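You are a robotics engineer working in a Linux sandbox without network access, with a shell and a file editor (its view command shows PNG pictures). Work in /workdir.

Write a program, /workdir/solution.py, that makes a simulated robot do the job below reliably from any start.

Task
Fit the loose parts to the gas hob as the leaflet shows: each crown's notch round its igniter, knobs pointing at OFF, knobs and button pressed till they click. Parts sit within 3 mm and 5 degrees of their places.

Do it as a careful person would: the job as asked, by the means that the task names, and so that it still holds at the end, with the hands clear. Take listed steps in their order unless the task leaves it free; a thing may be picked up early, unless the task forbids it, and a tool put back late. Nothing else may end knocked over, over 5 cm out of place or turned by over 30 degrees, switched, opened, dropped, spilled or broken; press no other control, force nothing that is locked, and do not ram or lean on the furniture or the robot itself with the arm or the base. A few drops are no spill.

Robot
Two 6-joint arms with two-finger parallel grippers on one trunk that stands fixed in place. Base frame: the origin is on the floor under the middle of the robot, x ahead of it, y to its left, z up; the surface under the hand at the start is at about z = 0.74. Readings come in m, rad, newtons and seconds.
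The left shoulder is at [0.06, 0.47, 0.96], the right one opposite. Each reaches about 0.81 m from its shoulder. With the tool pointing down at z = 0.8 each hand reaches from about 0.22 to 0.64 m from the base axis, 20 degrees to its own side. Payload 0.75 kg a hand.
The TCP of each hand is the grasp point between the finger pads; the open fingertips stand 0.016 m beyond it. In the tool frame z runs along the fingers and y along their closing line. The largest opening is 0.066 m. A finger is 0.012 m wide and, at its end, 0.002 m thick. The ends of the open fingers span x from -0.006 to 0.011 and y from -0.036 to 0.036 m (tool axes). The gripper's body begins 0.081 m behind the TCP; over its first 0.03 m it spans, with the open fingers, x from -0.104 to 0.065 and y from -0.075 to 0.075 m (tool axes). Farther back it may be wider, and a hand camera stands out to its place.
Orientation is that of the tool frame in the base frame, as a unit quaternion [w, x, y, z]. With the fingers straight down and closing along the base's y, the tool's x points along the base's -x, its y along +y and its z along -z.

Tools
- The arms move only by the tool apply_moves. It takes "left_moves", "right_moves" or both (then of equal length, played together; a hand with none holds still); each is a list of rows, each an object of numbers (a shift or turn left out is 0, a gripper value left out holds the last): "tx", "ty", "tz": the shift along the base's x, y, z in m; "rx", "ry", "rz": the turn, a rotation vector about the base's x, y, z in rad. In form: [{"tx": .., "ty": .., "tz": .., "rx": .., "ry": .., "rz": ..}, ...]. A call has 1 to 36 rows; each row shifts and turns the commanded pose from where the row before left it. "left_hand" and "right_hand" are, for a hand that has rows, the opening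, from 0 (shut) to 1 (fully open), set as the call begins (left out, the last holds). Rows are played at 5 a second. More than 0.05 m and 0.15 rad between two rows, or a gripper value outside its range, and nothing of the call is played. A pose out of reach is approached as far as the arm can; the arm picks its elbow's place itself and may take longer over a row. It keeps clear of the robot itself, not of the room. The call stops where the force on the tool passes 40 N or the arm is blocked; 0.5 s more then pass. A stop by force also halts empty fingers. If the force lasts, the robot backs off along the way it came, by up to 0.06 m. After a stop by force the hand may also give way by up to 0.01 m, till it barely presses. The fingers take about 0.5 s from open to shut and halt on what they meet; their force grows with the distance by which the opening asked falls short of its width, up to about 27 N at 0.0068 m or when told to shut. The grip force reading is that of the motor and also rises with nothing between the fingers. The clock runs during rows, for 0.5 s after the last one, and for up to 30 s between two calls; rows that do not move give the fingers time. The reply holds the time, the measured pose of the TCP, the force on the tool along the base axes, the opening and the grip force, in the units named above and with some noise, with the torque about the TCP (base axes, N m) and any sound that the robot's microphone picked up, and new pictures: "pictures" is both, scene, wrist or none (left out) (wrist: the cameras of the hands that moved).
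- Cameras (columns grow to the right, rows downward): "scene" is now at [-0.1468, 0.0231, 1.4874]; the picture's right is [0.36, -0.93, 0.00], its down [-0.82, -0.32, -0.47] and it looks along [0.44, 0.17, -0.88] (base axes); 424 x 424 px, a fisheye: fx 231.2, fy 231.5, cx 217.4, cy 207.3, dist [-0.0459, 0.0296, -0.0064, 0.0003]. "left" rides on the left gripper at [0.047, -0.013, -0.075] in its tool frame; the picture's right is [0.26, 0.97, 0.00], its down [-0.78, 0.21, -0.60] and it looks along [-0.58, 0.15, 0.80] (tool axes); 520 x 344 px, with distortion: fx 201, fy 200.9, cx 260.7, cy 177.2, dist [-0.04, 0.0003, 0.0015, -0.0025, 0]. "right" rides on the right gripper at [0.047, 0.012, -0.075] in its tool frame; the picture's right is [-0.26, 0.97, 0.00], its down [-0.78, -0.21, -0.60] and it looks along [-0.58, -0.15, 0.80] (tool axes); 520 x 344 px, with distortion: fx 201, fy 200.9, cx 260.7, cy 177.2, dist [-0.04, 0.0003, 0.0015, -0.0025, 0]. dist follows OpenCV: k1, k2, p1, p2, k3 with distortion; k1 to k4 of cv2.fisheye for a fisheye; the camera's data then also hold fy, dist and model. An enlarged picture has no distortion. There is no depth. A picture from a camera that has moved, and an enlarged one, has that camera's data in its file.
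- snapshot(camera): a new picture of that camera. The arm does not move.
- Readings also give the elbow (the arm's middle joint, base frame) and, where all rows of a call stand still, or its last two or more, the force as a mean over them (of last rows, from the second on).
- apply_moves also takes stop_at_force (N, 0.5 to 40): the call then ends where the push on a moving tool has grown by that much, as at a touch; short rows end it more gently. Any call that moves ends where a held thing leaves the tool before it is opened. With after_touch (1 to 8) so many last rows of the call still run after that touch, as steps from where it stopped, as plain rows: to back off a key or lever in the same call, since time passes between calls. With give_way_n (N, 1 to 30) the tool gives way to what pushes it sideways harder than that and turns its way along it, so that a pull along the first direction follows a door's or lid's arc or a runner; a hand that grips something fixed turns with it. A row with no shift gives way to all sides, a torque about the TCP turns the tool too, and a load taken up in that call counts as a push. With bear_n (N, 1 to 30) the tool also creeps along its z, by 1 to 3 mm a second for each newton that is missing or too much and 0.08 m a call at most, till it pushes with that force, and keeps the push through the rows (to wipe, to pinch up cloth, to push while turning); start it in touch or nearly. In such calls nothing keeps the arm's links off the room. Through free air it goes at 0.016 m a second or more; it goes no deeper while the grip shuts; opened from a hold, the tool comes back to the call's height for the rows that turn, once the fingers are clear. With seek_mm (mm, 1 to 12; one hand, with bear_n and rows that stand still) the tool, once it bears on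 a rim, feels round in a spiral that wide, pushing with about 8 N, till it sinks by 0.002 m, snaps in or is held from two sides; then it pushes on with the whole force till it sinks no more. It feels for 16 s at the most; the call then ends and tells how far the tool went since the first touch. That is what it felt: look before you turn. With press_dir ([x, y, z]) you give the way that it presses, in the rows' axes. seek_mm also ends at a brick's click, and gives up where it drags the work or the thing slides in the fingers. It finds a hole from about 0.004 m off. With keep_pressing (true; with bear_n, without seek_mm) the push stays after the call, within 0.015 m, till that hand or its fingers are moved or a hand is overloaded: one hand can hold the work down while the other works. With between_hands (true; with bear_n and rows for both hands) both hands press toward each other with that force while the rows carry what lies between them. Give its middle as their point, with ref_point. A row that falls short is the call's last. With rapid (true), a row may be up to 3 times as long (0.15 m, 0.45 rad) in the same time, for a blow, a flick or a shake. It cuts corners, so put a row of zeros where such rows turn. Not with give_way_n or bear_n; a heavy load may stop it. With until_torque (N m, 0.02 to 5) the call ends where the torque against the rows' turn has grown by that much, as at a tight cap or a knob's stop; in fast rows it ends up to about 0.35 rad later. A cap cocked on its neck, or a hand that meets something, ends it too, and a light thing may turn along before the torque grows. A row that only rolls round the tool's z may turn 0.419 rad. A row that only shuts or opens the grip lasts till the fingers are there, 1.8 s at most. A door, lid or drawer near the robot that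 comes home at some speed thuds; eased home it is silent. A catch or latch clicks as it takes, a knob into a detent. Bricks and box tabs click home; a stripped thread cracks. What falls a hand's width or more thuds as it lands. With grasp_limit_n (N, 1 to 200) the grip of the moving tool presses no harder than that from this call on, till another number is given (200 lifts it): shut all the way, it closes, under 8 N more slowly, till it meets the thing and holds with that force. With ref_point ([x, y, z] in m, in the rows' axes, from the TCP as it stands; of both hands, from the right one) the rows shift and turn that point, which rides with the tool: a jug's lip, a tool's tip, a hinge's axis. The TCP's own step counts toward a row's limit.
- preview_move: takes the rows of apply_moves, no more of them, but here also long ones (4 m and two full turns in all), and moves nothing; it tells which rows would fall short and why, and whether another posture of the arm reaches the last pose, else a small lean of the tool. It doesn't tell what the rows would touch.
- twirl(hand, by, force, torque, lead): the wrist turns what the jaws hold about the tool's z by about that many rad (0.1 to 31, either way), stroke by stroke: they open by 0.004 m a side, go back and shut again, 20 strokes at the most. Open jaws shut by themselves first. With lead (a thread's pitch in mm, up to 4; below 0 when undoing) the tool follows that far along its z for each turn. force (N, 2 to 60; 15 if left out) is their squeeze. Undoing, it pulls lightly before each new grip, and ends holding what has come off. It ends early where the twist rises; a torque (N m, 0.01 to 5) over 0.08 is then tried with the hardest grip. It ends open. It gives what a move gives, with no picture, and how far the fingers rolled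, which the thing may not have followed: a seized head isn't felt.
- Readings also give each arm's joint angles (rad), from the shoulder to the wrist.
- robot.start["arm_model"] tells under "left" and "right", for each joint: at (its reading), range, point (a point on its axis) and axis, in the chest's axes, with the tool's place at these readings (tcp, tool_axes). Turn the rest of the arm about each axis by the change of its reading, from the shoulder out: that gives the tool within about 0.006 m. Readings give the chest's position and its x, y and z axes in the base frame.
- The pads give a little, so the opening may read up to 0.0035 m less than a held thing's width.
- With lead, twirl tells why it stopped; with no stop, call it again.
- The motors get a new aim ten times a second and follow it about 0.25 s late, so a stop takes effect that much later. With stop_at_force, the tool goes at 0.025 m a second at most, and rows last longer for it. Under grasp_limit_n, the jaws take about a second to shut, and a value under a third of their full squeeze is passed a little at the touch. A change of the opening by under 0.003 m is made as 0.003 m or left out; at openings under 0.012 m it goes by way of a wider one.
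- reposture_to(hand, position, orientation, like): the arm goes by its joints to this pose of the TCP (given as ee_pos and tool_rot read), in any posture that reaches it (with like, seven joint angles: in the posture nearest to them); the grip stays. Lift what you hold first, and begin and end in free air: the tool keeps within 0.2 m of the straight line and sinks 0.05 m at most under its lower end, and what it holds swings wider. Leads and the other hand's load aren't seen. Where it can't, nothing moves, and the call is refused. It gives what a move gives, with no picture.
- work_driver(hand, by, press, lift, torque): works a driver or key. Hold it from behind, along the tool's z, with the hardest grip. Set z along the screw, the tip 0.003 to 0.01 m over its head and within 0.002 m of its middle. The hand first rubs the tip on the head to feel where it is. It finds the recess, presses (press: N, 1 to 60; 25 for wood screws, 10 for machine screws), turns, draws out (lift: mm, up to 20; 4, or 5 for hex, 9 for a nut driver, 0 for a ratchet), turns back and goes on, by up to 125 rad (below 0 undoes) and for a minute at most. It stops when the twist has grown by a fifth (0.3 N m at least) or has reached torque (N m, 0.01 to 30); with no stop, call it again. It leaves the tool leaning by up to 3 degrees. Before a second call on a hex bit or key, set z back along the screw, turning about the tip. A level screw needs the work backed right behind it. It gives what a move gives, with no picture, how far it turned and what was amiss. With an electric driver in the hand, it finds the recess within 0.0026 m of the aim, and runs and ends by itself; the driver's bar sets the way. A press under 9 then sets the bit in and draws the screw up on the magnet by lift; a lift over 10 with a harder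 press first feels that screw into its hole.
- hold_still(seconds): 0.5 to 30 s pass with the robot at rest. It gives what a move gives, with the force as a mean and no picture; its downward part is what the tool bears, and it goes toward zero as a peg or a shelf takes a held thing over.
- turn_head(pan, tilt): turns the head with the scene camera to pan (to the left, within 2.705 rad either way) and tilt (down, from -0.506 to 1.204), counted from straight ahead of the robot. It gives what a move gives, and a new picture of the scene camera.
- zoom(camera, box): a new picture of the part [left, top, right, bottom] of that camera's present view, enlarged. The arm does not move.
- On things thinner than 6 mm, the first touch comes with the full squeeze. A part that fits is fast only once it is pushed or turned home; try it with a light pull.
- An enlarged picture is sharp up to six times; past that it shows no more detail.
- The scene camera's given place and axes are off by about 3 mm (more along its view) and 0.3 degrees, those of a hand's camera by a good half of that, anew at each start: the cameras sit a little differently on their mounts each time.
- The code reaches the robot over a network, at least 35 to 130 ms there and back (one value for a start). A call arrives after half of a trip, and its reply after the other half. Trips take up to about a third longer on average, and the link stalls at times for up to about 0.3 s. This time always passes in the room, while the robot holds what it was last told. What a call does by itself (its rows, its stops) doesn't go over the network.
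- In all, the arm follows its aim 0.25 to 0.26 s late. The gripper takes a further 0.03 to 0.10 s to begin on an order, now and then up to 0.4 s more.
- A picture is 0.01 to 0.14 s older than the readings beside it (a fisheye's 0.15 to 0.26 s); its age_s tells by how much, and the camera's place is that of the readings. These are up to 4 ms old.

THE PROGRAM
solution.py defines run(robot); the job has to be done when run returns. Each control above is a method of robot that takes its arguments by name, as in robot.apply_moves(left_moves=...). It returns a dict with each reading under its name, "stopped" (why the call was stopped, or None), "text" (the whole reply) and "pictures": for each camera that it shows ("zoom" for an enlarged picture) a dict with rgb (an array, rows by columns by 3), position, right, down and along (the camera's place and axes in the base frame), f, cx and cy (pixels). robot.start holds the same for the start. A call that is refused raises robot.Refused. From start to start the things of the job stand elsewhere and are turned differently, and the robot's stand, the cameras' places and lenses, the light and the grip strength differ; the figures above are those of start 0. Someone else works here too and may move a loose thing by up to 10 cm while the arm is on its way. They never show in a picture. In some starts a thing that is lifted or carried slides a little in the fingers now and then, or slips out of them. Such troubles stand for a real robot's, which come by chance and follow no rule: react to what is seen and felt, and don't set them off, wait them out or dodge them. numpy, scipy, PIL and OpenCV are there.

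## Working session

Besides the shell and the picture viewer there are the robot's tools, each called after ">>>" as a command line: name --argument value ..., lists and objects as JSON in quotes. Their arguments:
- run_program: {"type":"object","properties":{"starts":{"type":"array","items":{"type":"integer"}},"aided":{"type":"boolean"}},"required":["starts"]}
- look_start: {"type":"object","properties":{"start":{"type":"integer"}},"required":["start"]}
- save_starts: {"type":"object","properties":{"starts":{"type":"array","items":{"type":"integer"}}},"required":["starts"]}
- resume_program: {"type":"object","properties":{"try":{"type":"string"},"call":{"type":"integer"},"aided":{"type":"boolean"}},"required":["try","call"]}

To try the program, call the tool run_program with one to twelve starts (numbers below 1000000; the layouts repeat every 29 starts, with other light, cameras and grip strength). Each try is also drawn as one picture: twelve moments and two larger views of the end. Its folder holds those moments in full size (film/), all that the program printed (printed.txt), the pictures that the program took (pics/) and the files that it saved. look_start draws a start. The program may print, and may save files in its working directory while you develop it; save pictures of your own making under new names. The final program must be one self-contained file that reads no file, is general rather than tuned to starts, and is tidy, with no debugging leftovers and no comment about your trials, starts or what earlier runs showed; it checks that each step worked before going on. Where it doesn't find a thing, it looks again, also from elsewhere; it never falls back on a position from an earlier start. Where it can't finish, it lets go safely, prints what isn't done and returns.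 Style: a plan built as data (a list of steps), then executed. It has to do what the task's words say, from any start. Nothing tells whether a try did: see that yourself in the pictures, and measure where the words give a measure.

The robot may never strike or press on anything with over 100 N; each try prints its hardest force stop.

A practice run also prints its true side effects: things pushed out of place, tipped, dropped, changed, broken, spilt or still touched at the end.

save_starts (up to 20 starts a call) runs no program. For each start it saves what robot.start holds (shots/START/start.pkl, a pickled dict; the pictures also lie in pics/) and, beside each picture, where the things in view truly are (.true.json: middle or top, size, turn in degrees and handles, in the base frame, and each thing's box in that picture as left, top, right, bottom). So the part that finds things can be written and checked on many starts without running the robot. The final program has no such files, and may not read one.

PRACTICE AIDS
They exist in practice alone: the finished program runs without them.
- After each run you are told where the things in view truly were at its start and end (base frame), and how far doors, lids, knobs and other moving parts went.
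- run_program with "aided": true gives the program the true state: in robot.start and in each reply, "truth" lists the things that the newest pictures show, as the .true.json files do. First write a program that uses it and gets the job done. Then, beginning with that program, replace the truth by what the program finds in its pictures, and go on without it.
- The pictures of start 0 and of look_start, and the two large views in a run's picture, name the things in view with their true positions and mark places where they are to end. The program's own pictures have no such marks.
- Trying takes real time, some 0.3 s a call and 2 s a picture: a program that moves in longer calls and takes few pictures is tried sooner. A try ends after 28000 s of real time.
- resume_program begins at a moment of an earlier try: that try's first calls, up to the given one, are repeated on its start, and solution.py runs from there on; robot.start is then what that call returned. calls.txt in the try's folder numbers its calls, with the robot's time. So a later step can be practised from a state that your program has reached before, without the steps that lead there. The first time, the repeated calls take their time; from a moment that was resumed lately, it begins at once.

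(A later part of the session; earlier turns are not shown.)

```bash
cd /workdir && cat src/i_room.py src/j_plan.py src/k_move.py
```

```text
# --------------------------------------------------------------- the room

STAND_FRONT, STAND_TOP = 0.185, 0.83      # the plate that the arms stand on
LEAFLET_HALF, LEAFLET_RUN, LEAFLET_HEIGHT = mm(210, 150, 265)
MAP_CORNER, MAP_CELLS, CELL = np.array([-0.1, -1.0]), (600, 1200), 2 * MM
# Grades of clearance: sideways and upward.
SIDE_ROOM, HEAD_ROOM = mm(2, 5, 10, 20), mm(1, 3, 7, 14)
STRAY_HEIGHT = 28 * MM                    # the widest clearance also passes over small parts that have been moved


def find_leaflet(picture, hob):
    """The middle of the foot of the card that leans behind the hob, and how well the picture matches it."""
    corners = np.array([[x, side * LEAFLET_HALF, z] for x, side, z in
                        [(0, 1, 0), (LEAFLET_RUN, 1, LEAFLET_HEIGHT), (LEAFLET_RUN, -1, LEAFLET_HEIGHT), (0, -1, 0)]])
    shape = Shape()
    for start, end in zip(corners, np.roll(corners, -1, axis=0)):
        shape.line(start, end, unit((start + end) / 2 - corners.mean(axis=0)), step=8 * MM)
    behind = hob @ pose([HOB_HALF[0] + 0.07, 0, -HOB_HEIGHT])
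    doubt = np.diag(np.square(np.r_[mm(30, 80, 1), 0.2 * DEG, 0.2 * DEG, 5 * DEG]))
    fit = fit_shape([picture], shape, *picture.expect(behind, doubt), keep=16)
    return upright(picture.camera @ fit.place, TABLE), fit.matched


@dataclass
class Room:
    hob: np.ndarray
    leaflet: np.ndarray
    parts: list = field(default_factory=list)

    def floor(self, point):
        """The height of the table or of the hob's plate under a point."""
        inside = np.all(np.abs(carry(inverse(self.hob), point)[..., :2]) < HOB_HALF, axis=-1)
        return TABLE + HOB_HEIGHT * inside

    def stands(self, place):
        """Whether a part at this place stands flat on the table or on the bare plate."""
        off_seats = norm(carry(inverse(self.hob), place[:3, 3])[:2] - np.array(hob_posts())[:, :2]).min() > 12 * MM
        return off_seats and lean(place) < 4 * DEG and abs(place[2, 3] - self.floor(place[:3, 3])) < 4.5 * MM

    def is_taken(self, part):
        """Whether a known part lies where this one seems to be; it may lie on a part of another sort."""
        rivals = [other for other in self.parts if type(other.kind) is type(part.kind)
                  or (self.stands(other.place) and self.stands(part.place))]
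        return any(norm(part.place[:2, 3] - other.place[:2, 3]) < 0.7 * (part.kind.radius + other.kind.radius)
                   for other in rivals)


class Terrain:
    """The heights of everything that a hand has to keep clear of."""

    def __init__(self, room, without=None):
        heights = np.full(MAP_CELLS, TABLE, np.float32)
        corners = np.c_[HOB_HALF * [[1, 1], [-1, 1], [-1, -1], [1, -1]], np.zeros(4)]
        cv2.fillConvexPoly(heights, np.int32(self.cells(carry(room.hob, corners))[:, ::-1]), room.hob[2, 3])
        posts = [(room.hob, post) for post in hob_posts()]
        posts += [(p.place, post) for p in room.parts if p is not without for post in p.kind.posts]
        tops = [(carry(place, [x, y, height]) + radius * np.sin(lean(place)) * UP, radius)
                for place, (x, y, radius, height) in posts]
        for top, radius in sorted(tops, key=lambda item: item[0][2]):
            cv2.circle(heights, tuple(int(c) for c in self.cells(top)[::-1]), round(radius / CELL), top[2], -1)
        x, y = (MAP_CORNER[k] + CELL * np.arange(MAP_CELLS[k]) for k in (0, 1))
        plane = carry(inverse(room.leaflet), np.stack(np.broadcast_arrays(x[:, None], y, TABLE), axis=-1))
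        ramp = np.clip((plane[..., 0] + 6 * MM) / LEAFLET_RUN, 0, 1.05) * LEAFLET_HEIGHT
        heights = np.maximum(heights, np.float32(TABLE + ramp * (np.abs(plane[..., 1]) < LEAFLET_HALF + 6 * MM)))
        heights[x < STAND_FRONT] = STAND_TOP
        sizes = 2 * np.rint(SIDE_ROOM / CELL).astype(int) + 1
        self.heights = np.array([cv2.dilate(heights, cv2.getStructuringElement(cv2.MORPH_ELLIPSE, (n, n))) + up
                                 for n, up in zip(sizes, HEAD_ROOM)])
        self.heights[-1] = np.maximum(self.heights[-1], TABLE + STRAY_HEIGHT)

    @staticmethod
    def cells(points):
        return np.clip(np.rint((points[..., :2] - MAP_CORNER) / CELL).astype(int), 0, np.array(MAP_CELLS) - 1)

    def depths(self, places, points, grades):
        """How deep points, carried by each of the places, lie in the clearance of these grades."""
        points = points @ np.swapaxes(places[..., :3, :3], -1, -2) + places[..., None, :3, 3]
        cells = self.cells(points)
        return self.heights[grades, cells[..., 0], cells[..., 1]] - points[..., 2]


# --------------------------------------------------------- choosing grasps

RELAY_COST, HIGHEST_COST = 1.5, 30
SAG_MARGIN = np.array([0, 0.1, 0, 0, 0, 0])   # the arm's weight takes the shoulder right up to its limit
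SIGHT = unit(np.array([-0.3, 0.0, 1.0]))      # a line of sight past the fingers, in the tool's axes


@dataclass
class Leg:
    """One pick and place: the arm, its grasp in the part's frame, and where the part goes."""
    arm: Arm
    part: Part
    grasp: np.ndarray
    goal: np.ndarray
    final: bool
    cost: float
    result: Part = None       # of a toppled part: how it comes to rest


def posture_costs(arm, tools):
    """How awkward these tool poses are for an arm; infinite where it can't take them."""
    joints, reach = arm.joints_for(tools.reshape(-1, 4, 4))
    limits = arm.kinematics.limits
    spare = (np.minimum(joints - limits[:, 0], limits[:, 1] - joints) + SAG_MARGIN).min(axis=1)
    spare = np.minimum(spare, joints[:, 4] - 0.15)
    cost = 4 * np.exp(-np.maximum(reach, 0) / 0.02) + np.exp(-np.maximum(spare, 0) / 0.2)
    cost += 0.1 * joints[:, 3] ** 2 + 0.02 * joints[:, 5] ** 2
    return np.where((reach > 0.004) & (spare > 0.12), cost, np.inf).reshape(tools.shape[:-2])


def hand_costs(arm, tools, terrain, opening):
    """The cost of working at these tool poses: the posture, the slant and the want of room."""
    raised = tools.copy()
    raised[..., 2, 3] += 0.035
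    cost = np.maximum(posture_costs(arm, tools), posture_costs(arm, raised) - 0.5) + 2 * (1 - tools[..., 2, 2] ** 2)
    within = np.isfinite(cost)
    points, grades = hand_points(opening)
    tight = terrain.depths(tools[within], points, grades).max(axis=-1)
    crowded = np.clip(terrain.depths(tools[within], points, grades + 1) / 0.01, 0, 1).sum(axis=-1)
    cost[within] += np.where(tight > 0, 6 + tight / MM, 0) + 0.06 * crowded
    return cost


def grasp_costs(arm, kind, place, terrain, opening):
    """The cost of each of a kind's grasps on a part at this place."""
    off_centre = norm((kind.grasps @ np.r_[PAD, 1])[..., :2])
    return hand_costs(arm, place @ kind.grasps, terrain, opening) + (off_centre / 0.05) ** 6


def free_spots(room, kind, terrain, near):
    """Free places on the table or on the plate, those first that lie nearest to all of the points."""
    x, y = np.meshgrid(np.arange(kind.radius - 0.2, 0.14, 0.02), np.arange(-0.58, 0.59, 0.02))
    spots = carry(room.hob, np.c_[x.ravel(), y.ravel(), np.zeros(x.size)])
    spots[:, 2] = room.floor(spots)
    footprint = np.vstack([drum(radius, 0, 0) for radius in np.linspace(0, kind.radius / MM + 4, 5)])
    places = np.array([pose(spot) for spot in spots])
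    free = terrain.depths(places, footprint, 2).max(axis=-1) < HEAD_ROOM[2] + 2 * MM
    free &= np.all(room.floor(spots[:, None] + 1.3 * footprint) == spots[:, 2:], axis=1)
    return places[free][np.argsort(norm(spots[free][:, None] - near).max(axis=1))]


def choose_leg(arms, room, part, seat, misses=(), direct=True):
    """The first leg of the cheapest way to the seat, straight there or by way of a free spot.

    Misses are the arms and tool poses with which the part wasn't got.
    """
    kind, terrain = part.kind, Terrain(room, without=part)
    turns, any_turn = kind.turns(), kind.period < 2 * np.pi
    picks, seats, legs = {}, {}, []
    for arm in arms:
        picks[arm] = grasp_costs(arm, kind, part.place, terrain, kind.approach)
        for tool in [tool for other, tool in misses if other is arm and norm(gap(tool, part.place)[:3]) < 0.08]:
            picks[arm] += np.exp(2 * (np.sum((part.place @ kind.grasps * tool)[..., :3, :3], axis=(2, 3)) - 3))
        cost = 2 * grasp_costs(arm, kind, seat, terrain, kind.release)
        seats[arm] = np.broadcast_to(cost.min(axis=0), cost.shape) if any_turn else cost
        total = picks[arm] + seats[arm] + (0 if direct else np.inf)
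        k, tilt = np.unravel_index(np.argmin(total), total.shape)
        goal = turned(seat, turns[np.argmin(cost[:, tilt])] - turns[k] if any_turn else 0.0)
        legs.append(Leg(arm, part, kind.grasps[k, tilt], goal, True, total[k, tilt]))
    if min(leg.cost for leg in legs) > RELAY_COST + 0.5:
        sums = (np.arange(len(turns))[:, None] + np.arange(len(turns))) % len(turns)
        shared = free_spots(room, kind, terrain, [arm.kinematics.shoulder for arm in arms])[:40]
        for place in [*shared, *free_spots(room, kind, terrain, [part.place[:3, 3], seat[:3, 3]])[:40:4]]:
            there = {arm: grasp_costs(arm, kind, place, terrain, kind.approach)[sums] for arm in arms}
            onward = np.min([(there[arm] + seats[arm]).min(axis=(1, 2)) for arm in arms], axis=0)
            for arm in arms:
                total = there[arm] + picks[arm] + onward[:, None, None] + RELAY_COST
                i, k, tilt = np.unravel_index(np.argmin(total), total.shape)
                legs.append(Leg(arm, part, kind.grasps[k, tilt], turned(place, turns[i]), False, total[i, k, tilt]))
    return min(legs, key=lambda leg: leg.cost)


def choose_tipping(arms, room, part):
    """The leg that tips a toppled part into its next stance or, failing that, lays it where this can be done."""
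    kind, terrain, legs = part.kind, Terrain(room, without=part), []
    for arm in arms:
        picks = grasp_costs(arm, kind, part.place, terrain, kind.approach)
        handy = arm.kinematics.shoulder + 0.4 * unit(part.place[:3, 3] - arm.kinematics.shoulder)
        spots = free_spots(room, kind, terrain, [handy])[:90:3]
        places = np.array([turned(place, yaw) for place in spots for yaw in np.arange(12) * 30 * DEG])
        for stance, goals, extra in ((kind.next_stance, places @ kind.tipped, 0), (kind, places, 2 * RELAY_COST)):
            onward = hand_costs(arm, places @ stance.grasps[0, 0], terrain, kind.approach) if stance.proper is not stance else 0
            total = (hand_costs(arm, goals[:, None] @ kind.grasps[0], terrain, kind.release)
                     + picks.min(axis=0) + np.reshape(onward, (-1, 1)) + extra)
            i, tilt = np.unravel_index(np.argmin(total), total.shape)
            k = np.argmin(picks[:, tilt])
            legs.append(Leg(arm, part, kind.grasps[k, tilt], turned(goals[i], -kind.turns()[k]), False, total[i, tilt],
                            Part(stance, places[i], stance is not KNOB)))
    return min(legs, key=lambda leg: leg.cost)


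def choose_grasp(arms, room, part, places, opening):
    """The arm and the grasp that do best at all of these places of a part."""
    terrain = Terrain(room, without=part)
    costs = np.array([sum(grasp_costs(arm, part.kind, place, terrain, opening) for place in places) for arm in arms])
    which, k, tilt = np.unravel_index(np.argmin(costs), costs.shape)
    return Leg(arms[which], part, part.kind.grasps[k, tilt], places[-1], True, costs.min())


def viewpoints(arm, terrain, point, distance, slant):
    """Costs and tool poses from which the camera sees a point from this far, each from a new side.

    The best one looks down on it, and by the slant ahead.
    """
    rotations = np.array([tool_rotation(yaw, tilt) for yaw in np.arange(24) * 15 * DEG for tilt in TILTS])
    sights = rotations @ SIGHT
    eyes = point - distance * sights
    tools = np.array([pose(eye - rotation @ arm.mount[:3, 3], rotation) for eye, rotation in zip(eyes, rotations)])
    cost = posture_costs(arm, tools) + 0.1 * np.abs(arm.joints_for(tools)[0][:, 5])
    cost += 1.5 * np.arccos(np.clip(sights @ about_y(-slant) @ -UP, -1, 1))
    cost[terrain.depths(tools, hand_points(WIDEST)[0], 3).max(axis=-1) > -0.01] = np.inf
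    views = []
    while len(views) < 3 and np.isfinite(cost.min()):
        best = np.argmin(cost)
        views.append((cost[best], tools[best]))
        cost[norm(rotations[:, :, 0] - rotations[best, :, 0]) < 0.9] = np.inf
    return views


# --------------------------------------------------------------- the plan

@dataclass(frozen=True, eq=False)
class Step:
    name: str
    kind: Kind
    seat: np.ndarray          # in the hob's frame
    depth: float              # how far above its seat the part begins to go in
    entry: float              # from how far above it the part goes straight down
    play: float               # how far aside it may seem to lie
    after: str = None         # the step whose part this one covers

    def offset(self, room, part):
        """A part's shift from the seat, its tilt and its turn."""
        place = inverse(room.hob @ self.seat) @ part.place
        return place[:3, 3], lean(place), wrap(heading(place), self.kind.period) if self.kind.period else 0.0

    def is_near(self, room, part):
        return part.kind is self.kind and norm(self.offset(room, part)[0]) < 15 * MM

    def covers(self, room):
        """The parts that have been put over this step's own."""
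        return [part for part in room.parts
                if part.step and part.step.after == self.name and part.step.is_near(room, part)]


# The igniters stand toward the front of their burners; the OFF marks lie behind the spindles.
CROWN_STEPS = [Step(f"{b.name} crown", CROWNS[b.size], pose(b.centre + mm(0, 0, 2.6), about_z(np.pi)), *mm(5, 21, 2.6))
               for b in BURNERS]
CAP_STEPS = [Step(f"{b.name} cap", CAPS[b.size], pose(b.centre + mm(0, 0, 18)), *mm(6, 15, 2.6), f"{b.name} crown")
             for b in BURNERS]
LATER_STEPS = [
    *(Step(f"{b.name} pan support", SUPPORT, pose(b.centre + mm(0, 0, 2.5), about_z(np.pi / 4)), *mm(3.3, 25, 3.5),
           f"{b.name} cap") for b in BURNERS),
    *(Step(f"{name} knob", KNOB, pose(centre + mm(0, 0, 3.3)), *mm(10.5, 20, 3.5)) for name, centre in SPINDLES.items()),
    Step("spark button", BUTTON, pose(SPARK_STEM + mm(0, 0, 3.7)), *mm(7.5, 17, 3.5)),
]
STEPS = CROWN_STEPS + CAP_STEPS + LATER_STEPS
KINDS = list(dict.fromkeys(step.kind for step in STEPS))

# A step that comes again is checked, and put right if need be. A jolt may turn a bare
# crown, so each is checked before and after its cap goes on; in the end all steps are.
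PLAN = [
    *CROWN_STEPS,
    *(step for crown, cap in zip(CROWN_STEPS, CAP_STEPS) for step in (crown, cap, crown)),
    *LATER_STEPS,
    *STEPS,
]


# ---------------------------------------------------------- getting about

LEAST_REACH = 15 * MM     # an arm that is stretched farther on its way reads forces that aren't there


@dataclass
class Hold:
    arm: Arm
    part: Part
    grip: np.ndarray          # the part's place in the tool's frame


class Mover:
    """Moves one arm at a time over the table, while the other one waits high up."""

    def __init__(self, robot):
        self.link = Link(robot)
        self.arms = [Arm(self.link, name) for name in ("left", "right")]
        self.out = list(self.arms)
        self.room = None
        self.held = None

    def route(self, arm, goal, opening, margin):
        """A short way to a pose that spares the arm's reach, as low over everything as is safe."""
        points, part = hand_points(opening)[0], None
        if self.held:
            part = self.held.part
            points = np.vstack([points, carry(self.held.grip, np.vstack(part.kind.blocks))])
        terrain, routes = self.room and Terrain(self.room, without=part), []
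        for bow in mm(0, 40, 100):
            tools = arm.arc(goal, bow)
            if terrain:
                lift = terrain.depths(tools, points, 3).max(axis=-1)
                needed = ndimage.maximum_filter1d(tools[:, 2, 3] + np.minimum(lift + margin, 0.1), 3)
                ridge = np.minimum(np.maximum.accumulate(needed), np.maximum.accumulate(needed[::-1])[::-1])
                tools[:, 2, 3] = np.maximum(tools[:, 2, 3], ridge)
            reach = arm.joints_for(tools)[1]
            inward = unit((arm.kinematics.shoulder - tools[:, :3, 3]) * [1, 1, 0])
            tools[:, :3, 3] += inward * np.maximum(LEAST_REACH - reach, 0)[:, None]
            cost = norm(np.diff(tools[:, :3, 3], axis=0)).sum() + 0.04 * np.exp(-reach / LEAST_REACH).sum()
            routes.append((cost, [*tools, goal]))
        return min(routes, key=lambda route: route[0])[1]

    def cross(self, arm, goal, opening=None):
        """Moves to a pose; after a stop, by a higher way."""
        for margin in mm(6, 25, 45):
            route = self.route(arm, goal, max(arm.opening, opening or 0), margin)
            stopped = arm.follow(route, opening=opening)["stopped"]
            arm.untangle()
            miss = gap(arm.tool, goal)
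            if not stopped and norm(miss[:3]) < 40 * MM and norm(miss[3:]) < 20 * DEG:
                return
        raise Trouble(f"the {arm.name} arm didn't get through")

    def park(self, but=None):
        for arm in [arm for arm in self.out if arm is not but]:
            self.cross(arm, arm.home)
            self.out.remove(arm)

    def travel(self, arm, goal, opening=None):
        self.park(but=arm)
        self.out = [arm]
        self.cross(arm, goal, opening)

    def views(self, point, distance, count, slant=0.0):
        """Brings a hand's camera to one good place after another for seeing a point, and yields its arm."""
        terrain = Terrain(self.room)
        views = [(cost + 0.3 * (arm not in self.out), arm, tool)
                 for arm in self.arms for cost, tool in viewpoints(arm, terrain, point, distance, slant)]
        for _, arm, tool in sorted(views, key=lambda view: view[0])[:count]:
            self.travel(arm, tool, WIDEST)
            yield arm
```

```bash
cd /workdir && cat src/l_find.py
```

```text
# --------------------------------------------------------- finding things

# Doubts about a place: of the hob, as a rule and at worst; of a part that stands flat, that is seen from afar, that may lean.
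EXACT = np.zeros((6, 6))
JOLTED = spread(2 * MM, 0.2 * DEG, 0.6 * DEG)
FLAT = spread(4 * MM, 0.7 * DEG, 10 * DEG, 0.8 * MM)
AFAR = spread(4 * MM, 0.7 * DEG, 3 * DEG, 3 * MM)
LOOSE = spread(4 * MM, 8 * DEG, 5 * DEG)
HEAD_DIRECTIONS = [(0.35, 0.85), (0.6, 0.75), (0.0, 0.75), (0.35, 1.05)]
# Patches that cover the table and the hob, in the hob's frame.
TABLE_PATCHES = list(itertools.product((-0.12, 0.04, 0.19), (-0.33, -0.48, -0.63, 0.38, 0.58)))
HOB_PATCHES = list(itertools.product((-0.1, 0.1), (-0.12, 0.12)))
PATCH = 0.14


def square(centre, half):
    return centre + half * np.array([[0, 0, 0], [1, 1, 0], [1, -1, 0], [-1, 1, 0], [-1, -1, 0]])


class Finder(Mover):
    """Keeps track of the room with the cameras."""

    def __init__(self, robot):
        super().__init__(robot)
        self.head = None          # a picture of the head's present view
        self.head_error = None    # the correction of its camera's place
        self.lost_at = None       # where a part was last, till it has been looked for

    def find_hob(self):
        for least, (pan, tilt) in itertools.product((0.55, 0.0), HEAD_DIRECTIONS):
            self.head = Picture(self.link.call("turn_head", pan=pan, tilt=tilt)["pictures"]["scene"])
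            found = search(self.head, HOB_SHAPE, 2 * MM, np.array([0.45, 0.2, TABLE + HOB_HEIGHT]), 0.35,
                           np.arange(-20, 21, 4) * DEG, 4 * MM)
            for _, place in found[:2]:
                close = self.link.picture("scene", self.head.frame(carry(place, HOB_SHAPE.rows[:, :3]), 5))
                fit = fit_shape([close], HOB_SHAPE, *close.expect(place, spread(6 * MM, DEG)))
                if fit.matched > 0.4:
                    hob = upright(close.camera @ fit.place, TABLE + HOB_HEIGHT)
                    self.head_error = hob @ inverse(close.camera @ fit.place)
                    self.head.camera = self.head_error @ self.head.camera
                    leaflet, matched = find_leaflet(self.head, hob)
                    if matched >= least:
                        self.room = Room(hob, leaflet)
                        return
                    break
        raise Trouble("the hob is not to be seen")

    def locate_hand(self, arm, pictures, keep=3):
        """Corrects an arm's readings by the hob, as these pictures show it; tells whether they do."""
        for picture, part in itertools.product(pictures, self.room.parts):
            picture.cover(part.kind.blocks, inverse(picture.camera) @ part.place)
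        fit = fit_shape(pictures, HOB_SHAPE, *arm.expect(pictures[0], self.room.hob, JOLTED), keep=keep)
        fit = refine(pictures, HOB_SHAPE, fit.place, *arm.expect(pictures[0], self.room.hob, EXACT), (2, 1.5))
        if fit.matched < 0.45 or fit.count < 12:
            return False
        arm.learn(pictures, self.room.hob, EXACT, fit)
        return True

    def calibrate(self, arm):
        """Learns the errors of an arm's readings from three views of the hob, the first of them from high up."""
        toward = self.room.hob[:2, 3] - arm.kinematics.shoulder[:2]
        yaw, radius = np.arctan2(toward[1], toward[0]), np.clip(norm(toward) - 0.15, 0.25, 0.52)
        good = 0
        for height, swing, tilt, farther in ((1.02, 0, 0, 0), (0.93, 0.6, 0, 0), (0.93, -0.3, 0.4, 0.08),
                                             (1.0, 0.3, 0.3, 0.04), (0.97, -0.5, 0, 0), (0.95, 0, 0.2, 0.04)):
            below = arm.kinematics.shoulder + about_z(yaw)[:, 0] * (radius + farther)
            self.travel(arm, pose([*below[:2], height if good else 1.02], tool_rotation(yaw + swing, tilt)))
            if arm.mount_matched < 0.8:
                arm.fit_mount(self.link.picture(arm.name))
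            good += self.locate_hand(arm, [arm.look()], keep=8)
            if good == 3:
                return
        if not good:
            raise Trouble(f"the {arm.name} camera doesn't find the hob")

    # One part

    def place_by_hob(self, arm, part, close, fit):
        """Takes a part's place from its fit in a close picture and, near the hob, from the hob round it."""
        part.place = close.camera @ fit.place
        if np.all(np.abs(carry(inverse(self.room.hob), part.place[:3, 3])[:2]) < HOB_HALF + 0.04):
            self.locate_hand(arm, [arm.look(), close])
            part.place = close.camera @ fit.place

    def close_look(self, arm, part):
        """An enlarged picture of a part, in which what stands higher is masked."""
        close = arm.look(part.surroundings)
        for other in self.room.parts:
            if other.top[2] > part.top[2] + 5 * MM:
                close.cover(other.kind.blocks, inverse(close.camera) @ other.place)
        return close

    def measure_capped(self, arm, crown, cap):
        close = self.close_look(arm, cap)
        over, _ = cap.kind.fit(close, *arm.expect(close, cap.place, LOOSE), 8)
        seat = inverse(close.camera) @ self.room.hob @ crown.step.seat
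        fit = fit_under_cap(close, crown.kind, seat, cap.kind, over.place)
        if over.matched < TRACKED or fit.matched < TRACKED:
            return False
        self.place_by_hob(arm, crown, close, fit)
        return True

    def measure(self, arm, part, keep=3):
        """Fits a part in a close picture; tells whether it lies about where it was."""
        for cap in part.step.covers(self.room) if part.step in CROWN_STEPS else []:
            return self.measure_capped(arm, part, cap)
        kind, close = part.kind, self.close_look(arm, part)
        if self.room.stands(part.place):
            place = upright(part.place, self.room.floor(part.place[:3, 3]))
            expected, covariance = arm.expect(close, place, FLAT)
            fit, marked = kind.fit(close, expected, covariance, keep, part.turn_known)
            if kind.is_there(close, fit):
                place = turned(place, heading(inverse(expected) @ fit.place))
                part.place = upright(arm.learn([close], place, FLAT, fit), place[2, 3])
                part.turn_known |= marked
                return True
        places = [part.place]
        if part.step and part.step.is_near(self.room, part):
            seat = self.room.hob @ part.step.seat
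            places.append(turned(seat, heading(inverse(seat) @ part.place)))
        fits = [kind.fit(close, *arm.expect(close, place, LOOSE), 2 * keep + 2, part.turn_known) for place in places]
        fit, marked = max(fits, key=lambda found: found[0].count)
        if not kind.is_there(close, fit):
            return False
        self.place_by_hob(arm, part, close, fit)
        part.turn_known |= marked
        return True

    def sights(self, part, slant=0.0):
        """Measures a part from one side after another, and yields whenever it has been seen."""
        for arm in self.views(part.top, 0.135 + part.kind.radius, 3, slant):
            if self.measure(arm, part):
                yield part

    def examine(self, part):
        """Looks at a part till its turn shows; tells whether it is there at all."""
        seen = False
        for _ in self.sights(part):
            seen = True
            if part.turn_known:
                break
        return seen

    def lose(self, part):
        """Forgets a part that isn't where it was, so that it will be looked for."""
        self.room.parts.remove(part)
        self.lost_at = np.r_[part.place[:2, 3], self.room.floor(part.place[:3, 3])]
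        raise Trouble(f"the {part.kind.name} isn't where it was")

    # Missing parts

    def missing(self):
        return [kind for kind in KINDS
                if sum(part.kind.proper is kind for part in self.room.parts) < sum(step.kind is kind for step in STEPS)]

    def patch(self, x, y):
        centre = carry(self.room.hob, [x, y, 0])
        return np.r_[centre[:2], self.room.floor(centre)]

    def scan(self, picture, centre, fallen=False):
        """What looks like missing parts in a patch: those that stand flat, or those that lean, perch or have toppled."""
        sightings = []
        for kind, floor in itertools.product(self.missing(), np.unique(self.room.floor(square(centre, PATCH)))):
            middle = np.r_[centre[:2], floor]
            for stance in kind.toppled if fallen else [kind]:
                sightings += [(matched, part) for matched, part in spot(picture, stance, middle, PATCH, AFAR)
                              if self.room.floor(part.place[:3, 3]) == floor]
            for rise in mm(4, 18) if fallen else []:
                sightings += spot(picture, kind, middle + rise * UP, PATCH, LOOSE, 4)
        return sightings

    def scan_by_head(self, patches):
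        self.park()
        sightings = []
        for centre in itertools.starmap(self.patch, patches):
            box = self.head.frame(square(centre, PATCH), 0)
            if box:
                close = self.link.picture("scene", box)
                close.camera = self.head_error @ close.camera
                sightings += self.scan(close, centre)
        return sightings

    def searches(self):
        """Sightings of missing parts, view by view: where one was lost, from the head, and all over the table."""
        if self.lost_at is not None:
            for arm in self.views(self.lost_at, 0.25, 3):
                picture = arm.look()
                yield self.scan(picture, self.lost_at)
                yield self.scan(picture, self.lost_at, fallen=True)
            yield self.scan_by_head(TABLE_PATCHES + HOB_PATCHES)
        for slant, (x, y) in itertools.product((0.0, 0.4), TABLE_PATCHES + HOB_PATCHES):
            centre = self.patch(x, y)
            for arm in self.views(centre, 0.25, 1, slant):
                picture = arm.look(square(centre, 0.9 * PATCH))
                yield self.scan(picture, centre)
                yield self.scan(picture, centre, fallen=True)

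    def adopt(self, sightings, trusted=False):
        """Adds the best sightings to the room, as far as parts are missing and a close look bears them out."""
        for _, part in sorted(sightings, key=lambda sighting: -sighting[0]):
            if part.kind.proper in self.missing() and not self.room.is_taken(part):
                self.room.parts.append(part)
                if not trusted and not self.examine(part):
                    self.room.parts.remove(part)

    def find(self, count):
        """Searches till this many parts are known, or nowhere is left to look."""
        for sightings in self.searches() if len(self.room.parts) < count else []:
            self.adopt(sightings)
            if len(self.room.parts) >= count:
                break
        self.lost_at = None

    def survey(self):
        self.park()
        self.find_hob()
        self.adopt(self.scan_by_head(TABLE_PATCHES), trusted=True)
        for arm in self.arms[::-1]:
            self.calibrate(arm)
        self.find(len(STEPS))
```

```bash
cd /workdir && cat src/m_job.py
```

```text
# ---------------------------------------------------------------- the job

# How a part may have slid and swivelled in the fingers, in the tool's axes.
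IN_HAND = np.diag(np.square(np.r_[mm(3, 1, 3), np.array([2, 15, 3]) * DEG]))
# What passes as seated, within the 3 mm and 5 degrees that are allowed; a part that turns freely is set closer.
ABOVE, ASKEW, ASKEW_IF_FREE = 2.3 * MM, 4 * DEG, 2 * DEG
TRIES = 16                # the most actions for one step


class Job(Finder):
    """Handles the parts."""

    def __init__(self, robot):
        super().__init__(robot)
        self.done = set()
        self.undone = set()       # steps whose parts have just been taken off again
        self.tries = dict.fromkeys(STEPS, 0)
        self.troubles = dict.fromkeys(STEPS, "not seen to be right")
        self.heard = {step: [] for step in STEPS}
        self.misses = []          # arms and tool poses with which a part wasn't got

    @property
    def clicked(self):
        return self.link.sounds[-1:] == ["snap"]

    # Taking and leaving

    def approach(self, leg):
        """Brings the open fingers right above a part, measuring it on the way; gives the height left to its hold."""
        arm, part, planned = leg.arm, leg.part, leg.part.place
        clear = (part.kind.height - part.kind.hold + 16 * MM) * UP
        self.travel(arm, shifted(planned @ leg.grasp @ pose([0, 0, -0.05]), mm(0, 0, 15)), part.kind.approach)
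        for keep, above in ((3, 6 * MM), (1, 0)):
            if not self.measure(arm, part, keep):
                self.lose(part)
            change = gap(planned, part.place)
            if norm(change[:3]) > 15 * MM or norm(change[3:]) > 12 * DEG:
                raise Trouble(f"the {part.kind.name} lies otherwise than planned for")
            arm.settle(shifted(part.place @ leg.grasp, clear + above * UP), 2 * MM, 3.5 * MM)
        return clear

    def take(self, leg):
        arm, part, kind = leg.arm, leg.part, leg.part.kind
        clear = self.approach(leg)
        tool = part.place @ leg.grasp
        hold = carry(tool, PAD)
        arm.steer(PAD, hold + clear - mm(0, 0, 5))
        arm.trim(PAD, hold, 0.6 * MM)
        for _ in range(3):
            arm.steer(PAD, hold)
            miss = hold - carry(arm.tool, PAD)
            if norm(miss[:2]) < 1.2 * MM and abs(miss[2]) < 1.3 * MM:
                break
        arm.grip(0)
        if abs(arm.opening + 1.8 * MM - kind.width) > 2.5 * MM:
            self.misses.append((arm, tool))
            self.let_go(arm, kind.approach)
            raise Trouble(f"the fingers missed the {kind.name}")
        grip = inverse(arm.tool) @ part.place
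        grip[1, 3] -= carry(grip @ leg.grasp, PAD)[1]       # the fingers have centred it
        self.held = Hold(arm, part, grip)

    def lift(self):
        """Raises the part in hand straight up; one that is stuck is let go."""
        arm, kind, before = self.held.arm, self.held.part.kind, self.held.arm.tool
        arm.line(shifted(before, mm(0, 0, 30)))
        if arm.tool[2, 3] - before[2, 3] < 10 * MM:
            self.let_go(arm, kind.release)
            raise Trouble(f"the {kind.name} is stuck")

    def let_go(self, arm, opening):
        arm.line(arm.tool)
        arm.grip(opening)
        self.held = None
        arm.line(shifted(arm.tool, mm(0, 0, 30)))

    def measure_held(self):
        """Finds how the part lies in the fingers, and where they are over the hob."""
        arm, part, grip = self.held.arm, self.held.part, self.held.grip
        part.place = arm.tool @ grip
        close = arm.look(part.surroundings)
        axes = both_axes(arm.mount[:3, :3].T) @ lever(grip[:3, 3] - PAD)
        fit, _ = part.kind.fit(close, inverse(arm.mount) @ grip, axes @ IN_HAND @ axes.T, 8, part.turn_known)
        if fit.matched < TRACKED:
            raise Trouble(f"the {part.kind.name} doesn't lie in the fingers as it should")
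        self.held.grip = arm.mount @ fit.place
        self.place_by_hob(arm, part, close, fit)

    def over(self, goal, height):
        """The tool's pose that holds the part this high over a place."""
        return shifted(goal @ inverse(self.held.grip), height * UP)

    def line_up(self, leg, height):
        """Brings the part in hand right over its goal, making up for how it lies in the fingers."""
        arm, terrain = leg.arm, Terrain(self.room, without=leg.part)
        for _ in range(4):
            self.measure_held()
            if hand_costs(arm, self.over(leg.goal, 0)[None], terrain, leg.part.kind.release) > max(7, leg.cost + 2):
                raise Trouble(f"the {leg.part.kind.name} has slid too far in the fingers")
            miss = gap(arm.tool, self.over(leg.goal, height))
            arm.settle(self.over(leg.goal, height), 1.5 * MM, 2.5 * MM)
            if not leg.final or (norm(miss[:3]) < 5 * MM and norm(miss[3:]) < 2 * DEG):
                return

    def set_down(self, goal, result=None):
        """Lowers the part in hand on a free spot that it hangs over."""
        arm, part = self.held.arm, self.held.part
        arm.lower(self.held.grip[:3, 3], goal[:3, 3])
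        part.place = upright(goal, self.room.floor(goal[:3, 3]))
        if result:
            part.kind, part.place, part.turn_known = result.kind, result.place, result.turn_known
        self.let_go(arm, part.kind.release)

    def put_aside(self):
        """Leaves the part in hand on a free spot nearby, with the hand turned as it is."""
        self.lift()
        arm, part = self.held.arm, self.held.part
        place, terrain = arm.tool @ self.held.grip, Terrain(self.room, without=part)
        goals = free_spots(self.room, part.kind, terrain, [place[:3, 3]])[:150]
        goals[:, :3, :3] = place[:3, :3]
        goals[:, 2, 3] += part.kind.radius * np.sin(lean(place))
        costs = hand_costs(arm, goals @ inverse(self.held.grip), terrain, part.kind.release)
        goal = goals[np.argmin(costs + 5 * norm(goals[:, :3, 3] - place[:3, 3]))]
        self.travel(arm, self.over(goal, 35 * MM))
        arm.settle(self.over(goal, 12 * MM), 2 * MM, 3 * MM)
        part.turn_known = not part.kind.period
        self.set_down(goal)

    # Fitting

    def insert(self, step, goal):
        """Lowers the part in hand into its seat; tells whether a picture shows that it has gone in."""
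        arm, foot, seat = self.held.arm, self.held.grip[:3, 3], goal[:3, 3]
        inside = min(step.depth - 1.2 * MM, 3.5 * MM)
        arm.steer(foot, seat + (step.depth + 3 * MM) * UP)
        arm.trim(foot, seat, 0.4 * MM)
        if arm.lower(foot, seat) > inside:
            arm.feel_for_hole(foot)
        self.measure_held()
        miss = self.held.part.place[:3, 3] - seat
        return miss[2] < inside and norm(miss[:2]) < 3.5 * MM

    def bring(self, step, part, direct=True):
        """Takes a part to its seat, or a leg nearer to it."""
        if not part.turn_known and not self.examine(part):
            self.lose(part)
        if part.kind is step.kind:
            seat = self.room.hob @ step.seat
            leg = choose_leg(self.arms, self.room, part, seat, self.misses, direct and part.turn_known)
        else:
            leg = choose_tipping(self.arms, self.room, part)
        if leg.cost > HIGHEST_COST:
            raise Trouble(f"no hand can get at the {part.kind.name}")
        arm, entry = leg.arm, step.entry if leg.final else 12 * MM
        self.take(leg)
        self.lift()
        self.travel(arm, self.over(leg.goal, entry + 25 * MM))
        for _ in range(3):
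            self.line_up(leg, entry)
            if not leg.final:
                return self.set_down(leg.goal, leg.result)
            if self.insert(step, leg.goal):
                return self.let_go(arm, part.kind.release)
            self.lift()
        raise Trouble(f"the {part.kind.name} doesn't go into its seat")

    def uncover(self, step, part):
        """Takes off the uppermost of the parts that lie over a step's own."""
        while step.covers(self.room):
            part = step.covers(self.room)[0]
            step = part.step
        self.done.discard(step)
        self.undone.add(step)
        self.bring(step, part, direct=False)

    def twist(self, step, part):
        """Turns a seated part toward its right heading."""
        def goal():
            return turned(part.place, -np.clip(step.offset(self.room, part)[2], -45 * DEG, 45 * DEG))

        leg = choose_grasp(self.arms, self.room, part, [part.place, goal()], part.kind.approach)
        if leg.cost > HIGHEST_COST:
            return self.bring(step, part)
        self.take(leg)
        self.measure_held()
        leg.arm.settle(self.over(goal(), 0), MM, 2 * MM, tries=3)
        part.place = leg.arm.tool @ self.held.grip
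        self.let_go(leg.arm, part.kind.release)

    def press_home(self, step, part):
        """Presses on the top of a seated part with the shut fingers, harder and harder till it clicks."""
        leg = choose_grasp(self.arms, self.room, part, [part.place], part.kind.approach)
        if leg.cost > HIGHEST_COST:
            raise Trouble(f"no hand can get at the {step.name}")
        arm = leg.arm
        self.approach(leg)
        arm.grip(0)
        arm.trim(TIP, part.top, MM)
        arm.lower(TIP, part.top)
        for force in range(10, 40, 5):
            if self.clicked or norm(carry(arm.tool, TIP) - part.top) > 7 * MM or arm.push(TIP, force)["stopped"]:
                break
        arm.line(shifted(arm.tool, mm(0, 0, 35)))

    # Steps

    def remedy(self, step, part):
        """What has to be done about a part that has been measured at its seat; None if it is right."""
        shift, tilt, yaw = step.offset(self.room, part)
        covered = step.covers(self.room)
        free = not covered and not self.clicked and part.kind is not SUPPORT
        ease = 1.5 if covered or part.kind.clicks else 1
        if norm(shift[:2]) > ease * step.play or abs(shift[2]) > ease * ABOVE or tilt > ease * 3 * DEG:
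            return self.uncover if covered else self.bring
        if abs(yaw) > (ASKEW_IF_FREE if free else ASKEW):
            return self.twist if free else self.uncover if covered else self.bring
        return self.press_home if part.kind.clicks and not self.clicked else None

    def inspect(self, step, part):
        """The remedy for a part at its seat; what looks amiss is looked at from a second side.

        A covered part has passed before and shows little, so it takes both views to reject it.
        """
        remedies = []
        for _ in self.sights(part, slant=0.35):
            remedies.append(self.remedy(step, part))
            if remedies[-1] in (None, self.press_home) or len(remedies) == 2:
                return remedies[-1]
        if step.covers(self.room):
            return None
        return remedies[-1] if remedies else self.lose(part)

    def part_for(self, step):
        """The step's own part, else the free one that is easiest to fit; None if there is none."""
        def effort(part):
            if part.step or step.is_near(self.room, part):
                return 0
            return 1 + choose_leg(self.arms, self.room, part, self.room.hob @ step.seat).cost

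        own = [part for part in self.room.parts if part.step is step]
        free = [part for part in self.room.parts if part.kind.proper is step.kind and not part.step]
        part = min(own or free, key=effort, default=None)
        if part:
            part.step = step
        return part

    def recover(self):
        """Frees the hand after a trouble, and looks for a part that has been lost."""
        if self.held:
            arm, part = self.held.arm, self.held.part
            arm.grip(0)
            part.place = arm.tool @ self.held.grip
            if arm.opening < 0.5 * part.kind.width:
                self.held = None
                self.lose(part)
            self.put_aside()
        if self.lost_at is not None:
            self.find(len(self.room.parts) + 1)

    def do(self, step):
        """Works at a step till a picture shows that it is done, or it has been tried often enough."""
        self.link.sounds = self.heard[step]
        self.done.discard(step)
        while self.tries[step] < TRIES:
            try:
                self.recover()
                part = self.part_for(step)
                if not part:
                    self.troubles[step] = f"no {step.kind.name} was found"
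                    return
                action = self.inspect(step, part) if step.is_near(self.room, part) else self.bring
                if not action:
                    self.done.add(step)
                    return
                action(step, part)
            except Trouble as trouble:
                self.troubles[step] = str(trouble)
            self.tries[step] += 1

    def work(self, plan):
        """Goes through the plan, and back in it to any part that had to be taken off again."""
        position = 0
        while position < len(plan):
            step = plan[position]
            if step.after in (None, *(done.name for done in self.done)):
                self.do(step)
            position = min([position + 1, *map(plan.index, self.undone)])
            self.undone.clear()

    def withdraw(self):
        """Puts down what is still in hand and takes both hands out of the way."""
        for _ in range(3):
            try:
                if self.held:
                    self.recover()
                return self.park()
            except Trouble as trouble:
                print(f"While withdrawing: {trouble}")


def run(robot):
    job = Job(robot)
    try:
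        job.survey()
        job.work(PLAN)
    except Trouble as trouble:
        print(f"Stopped: {trouble}")
    job.withdraw()
    for step in STEPS:
        if step not in job.done:
            print(f"Not done: {step.name} ({job.troubles[step]})")
```

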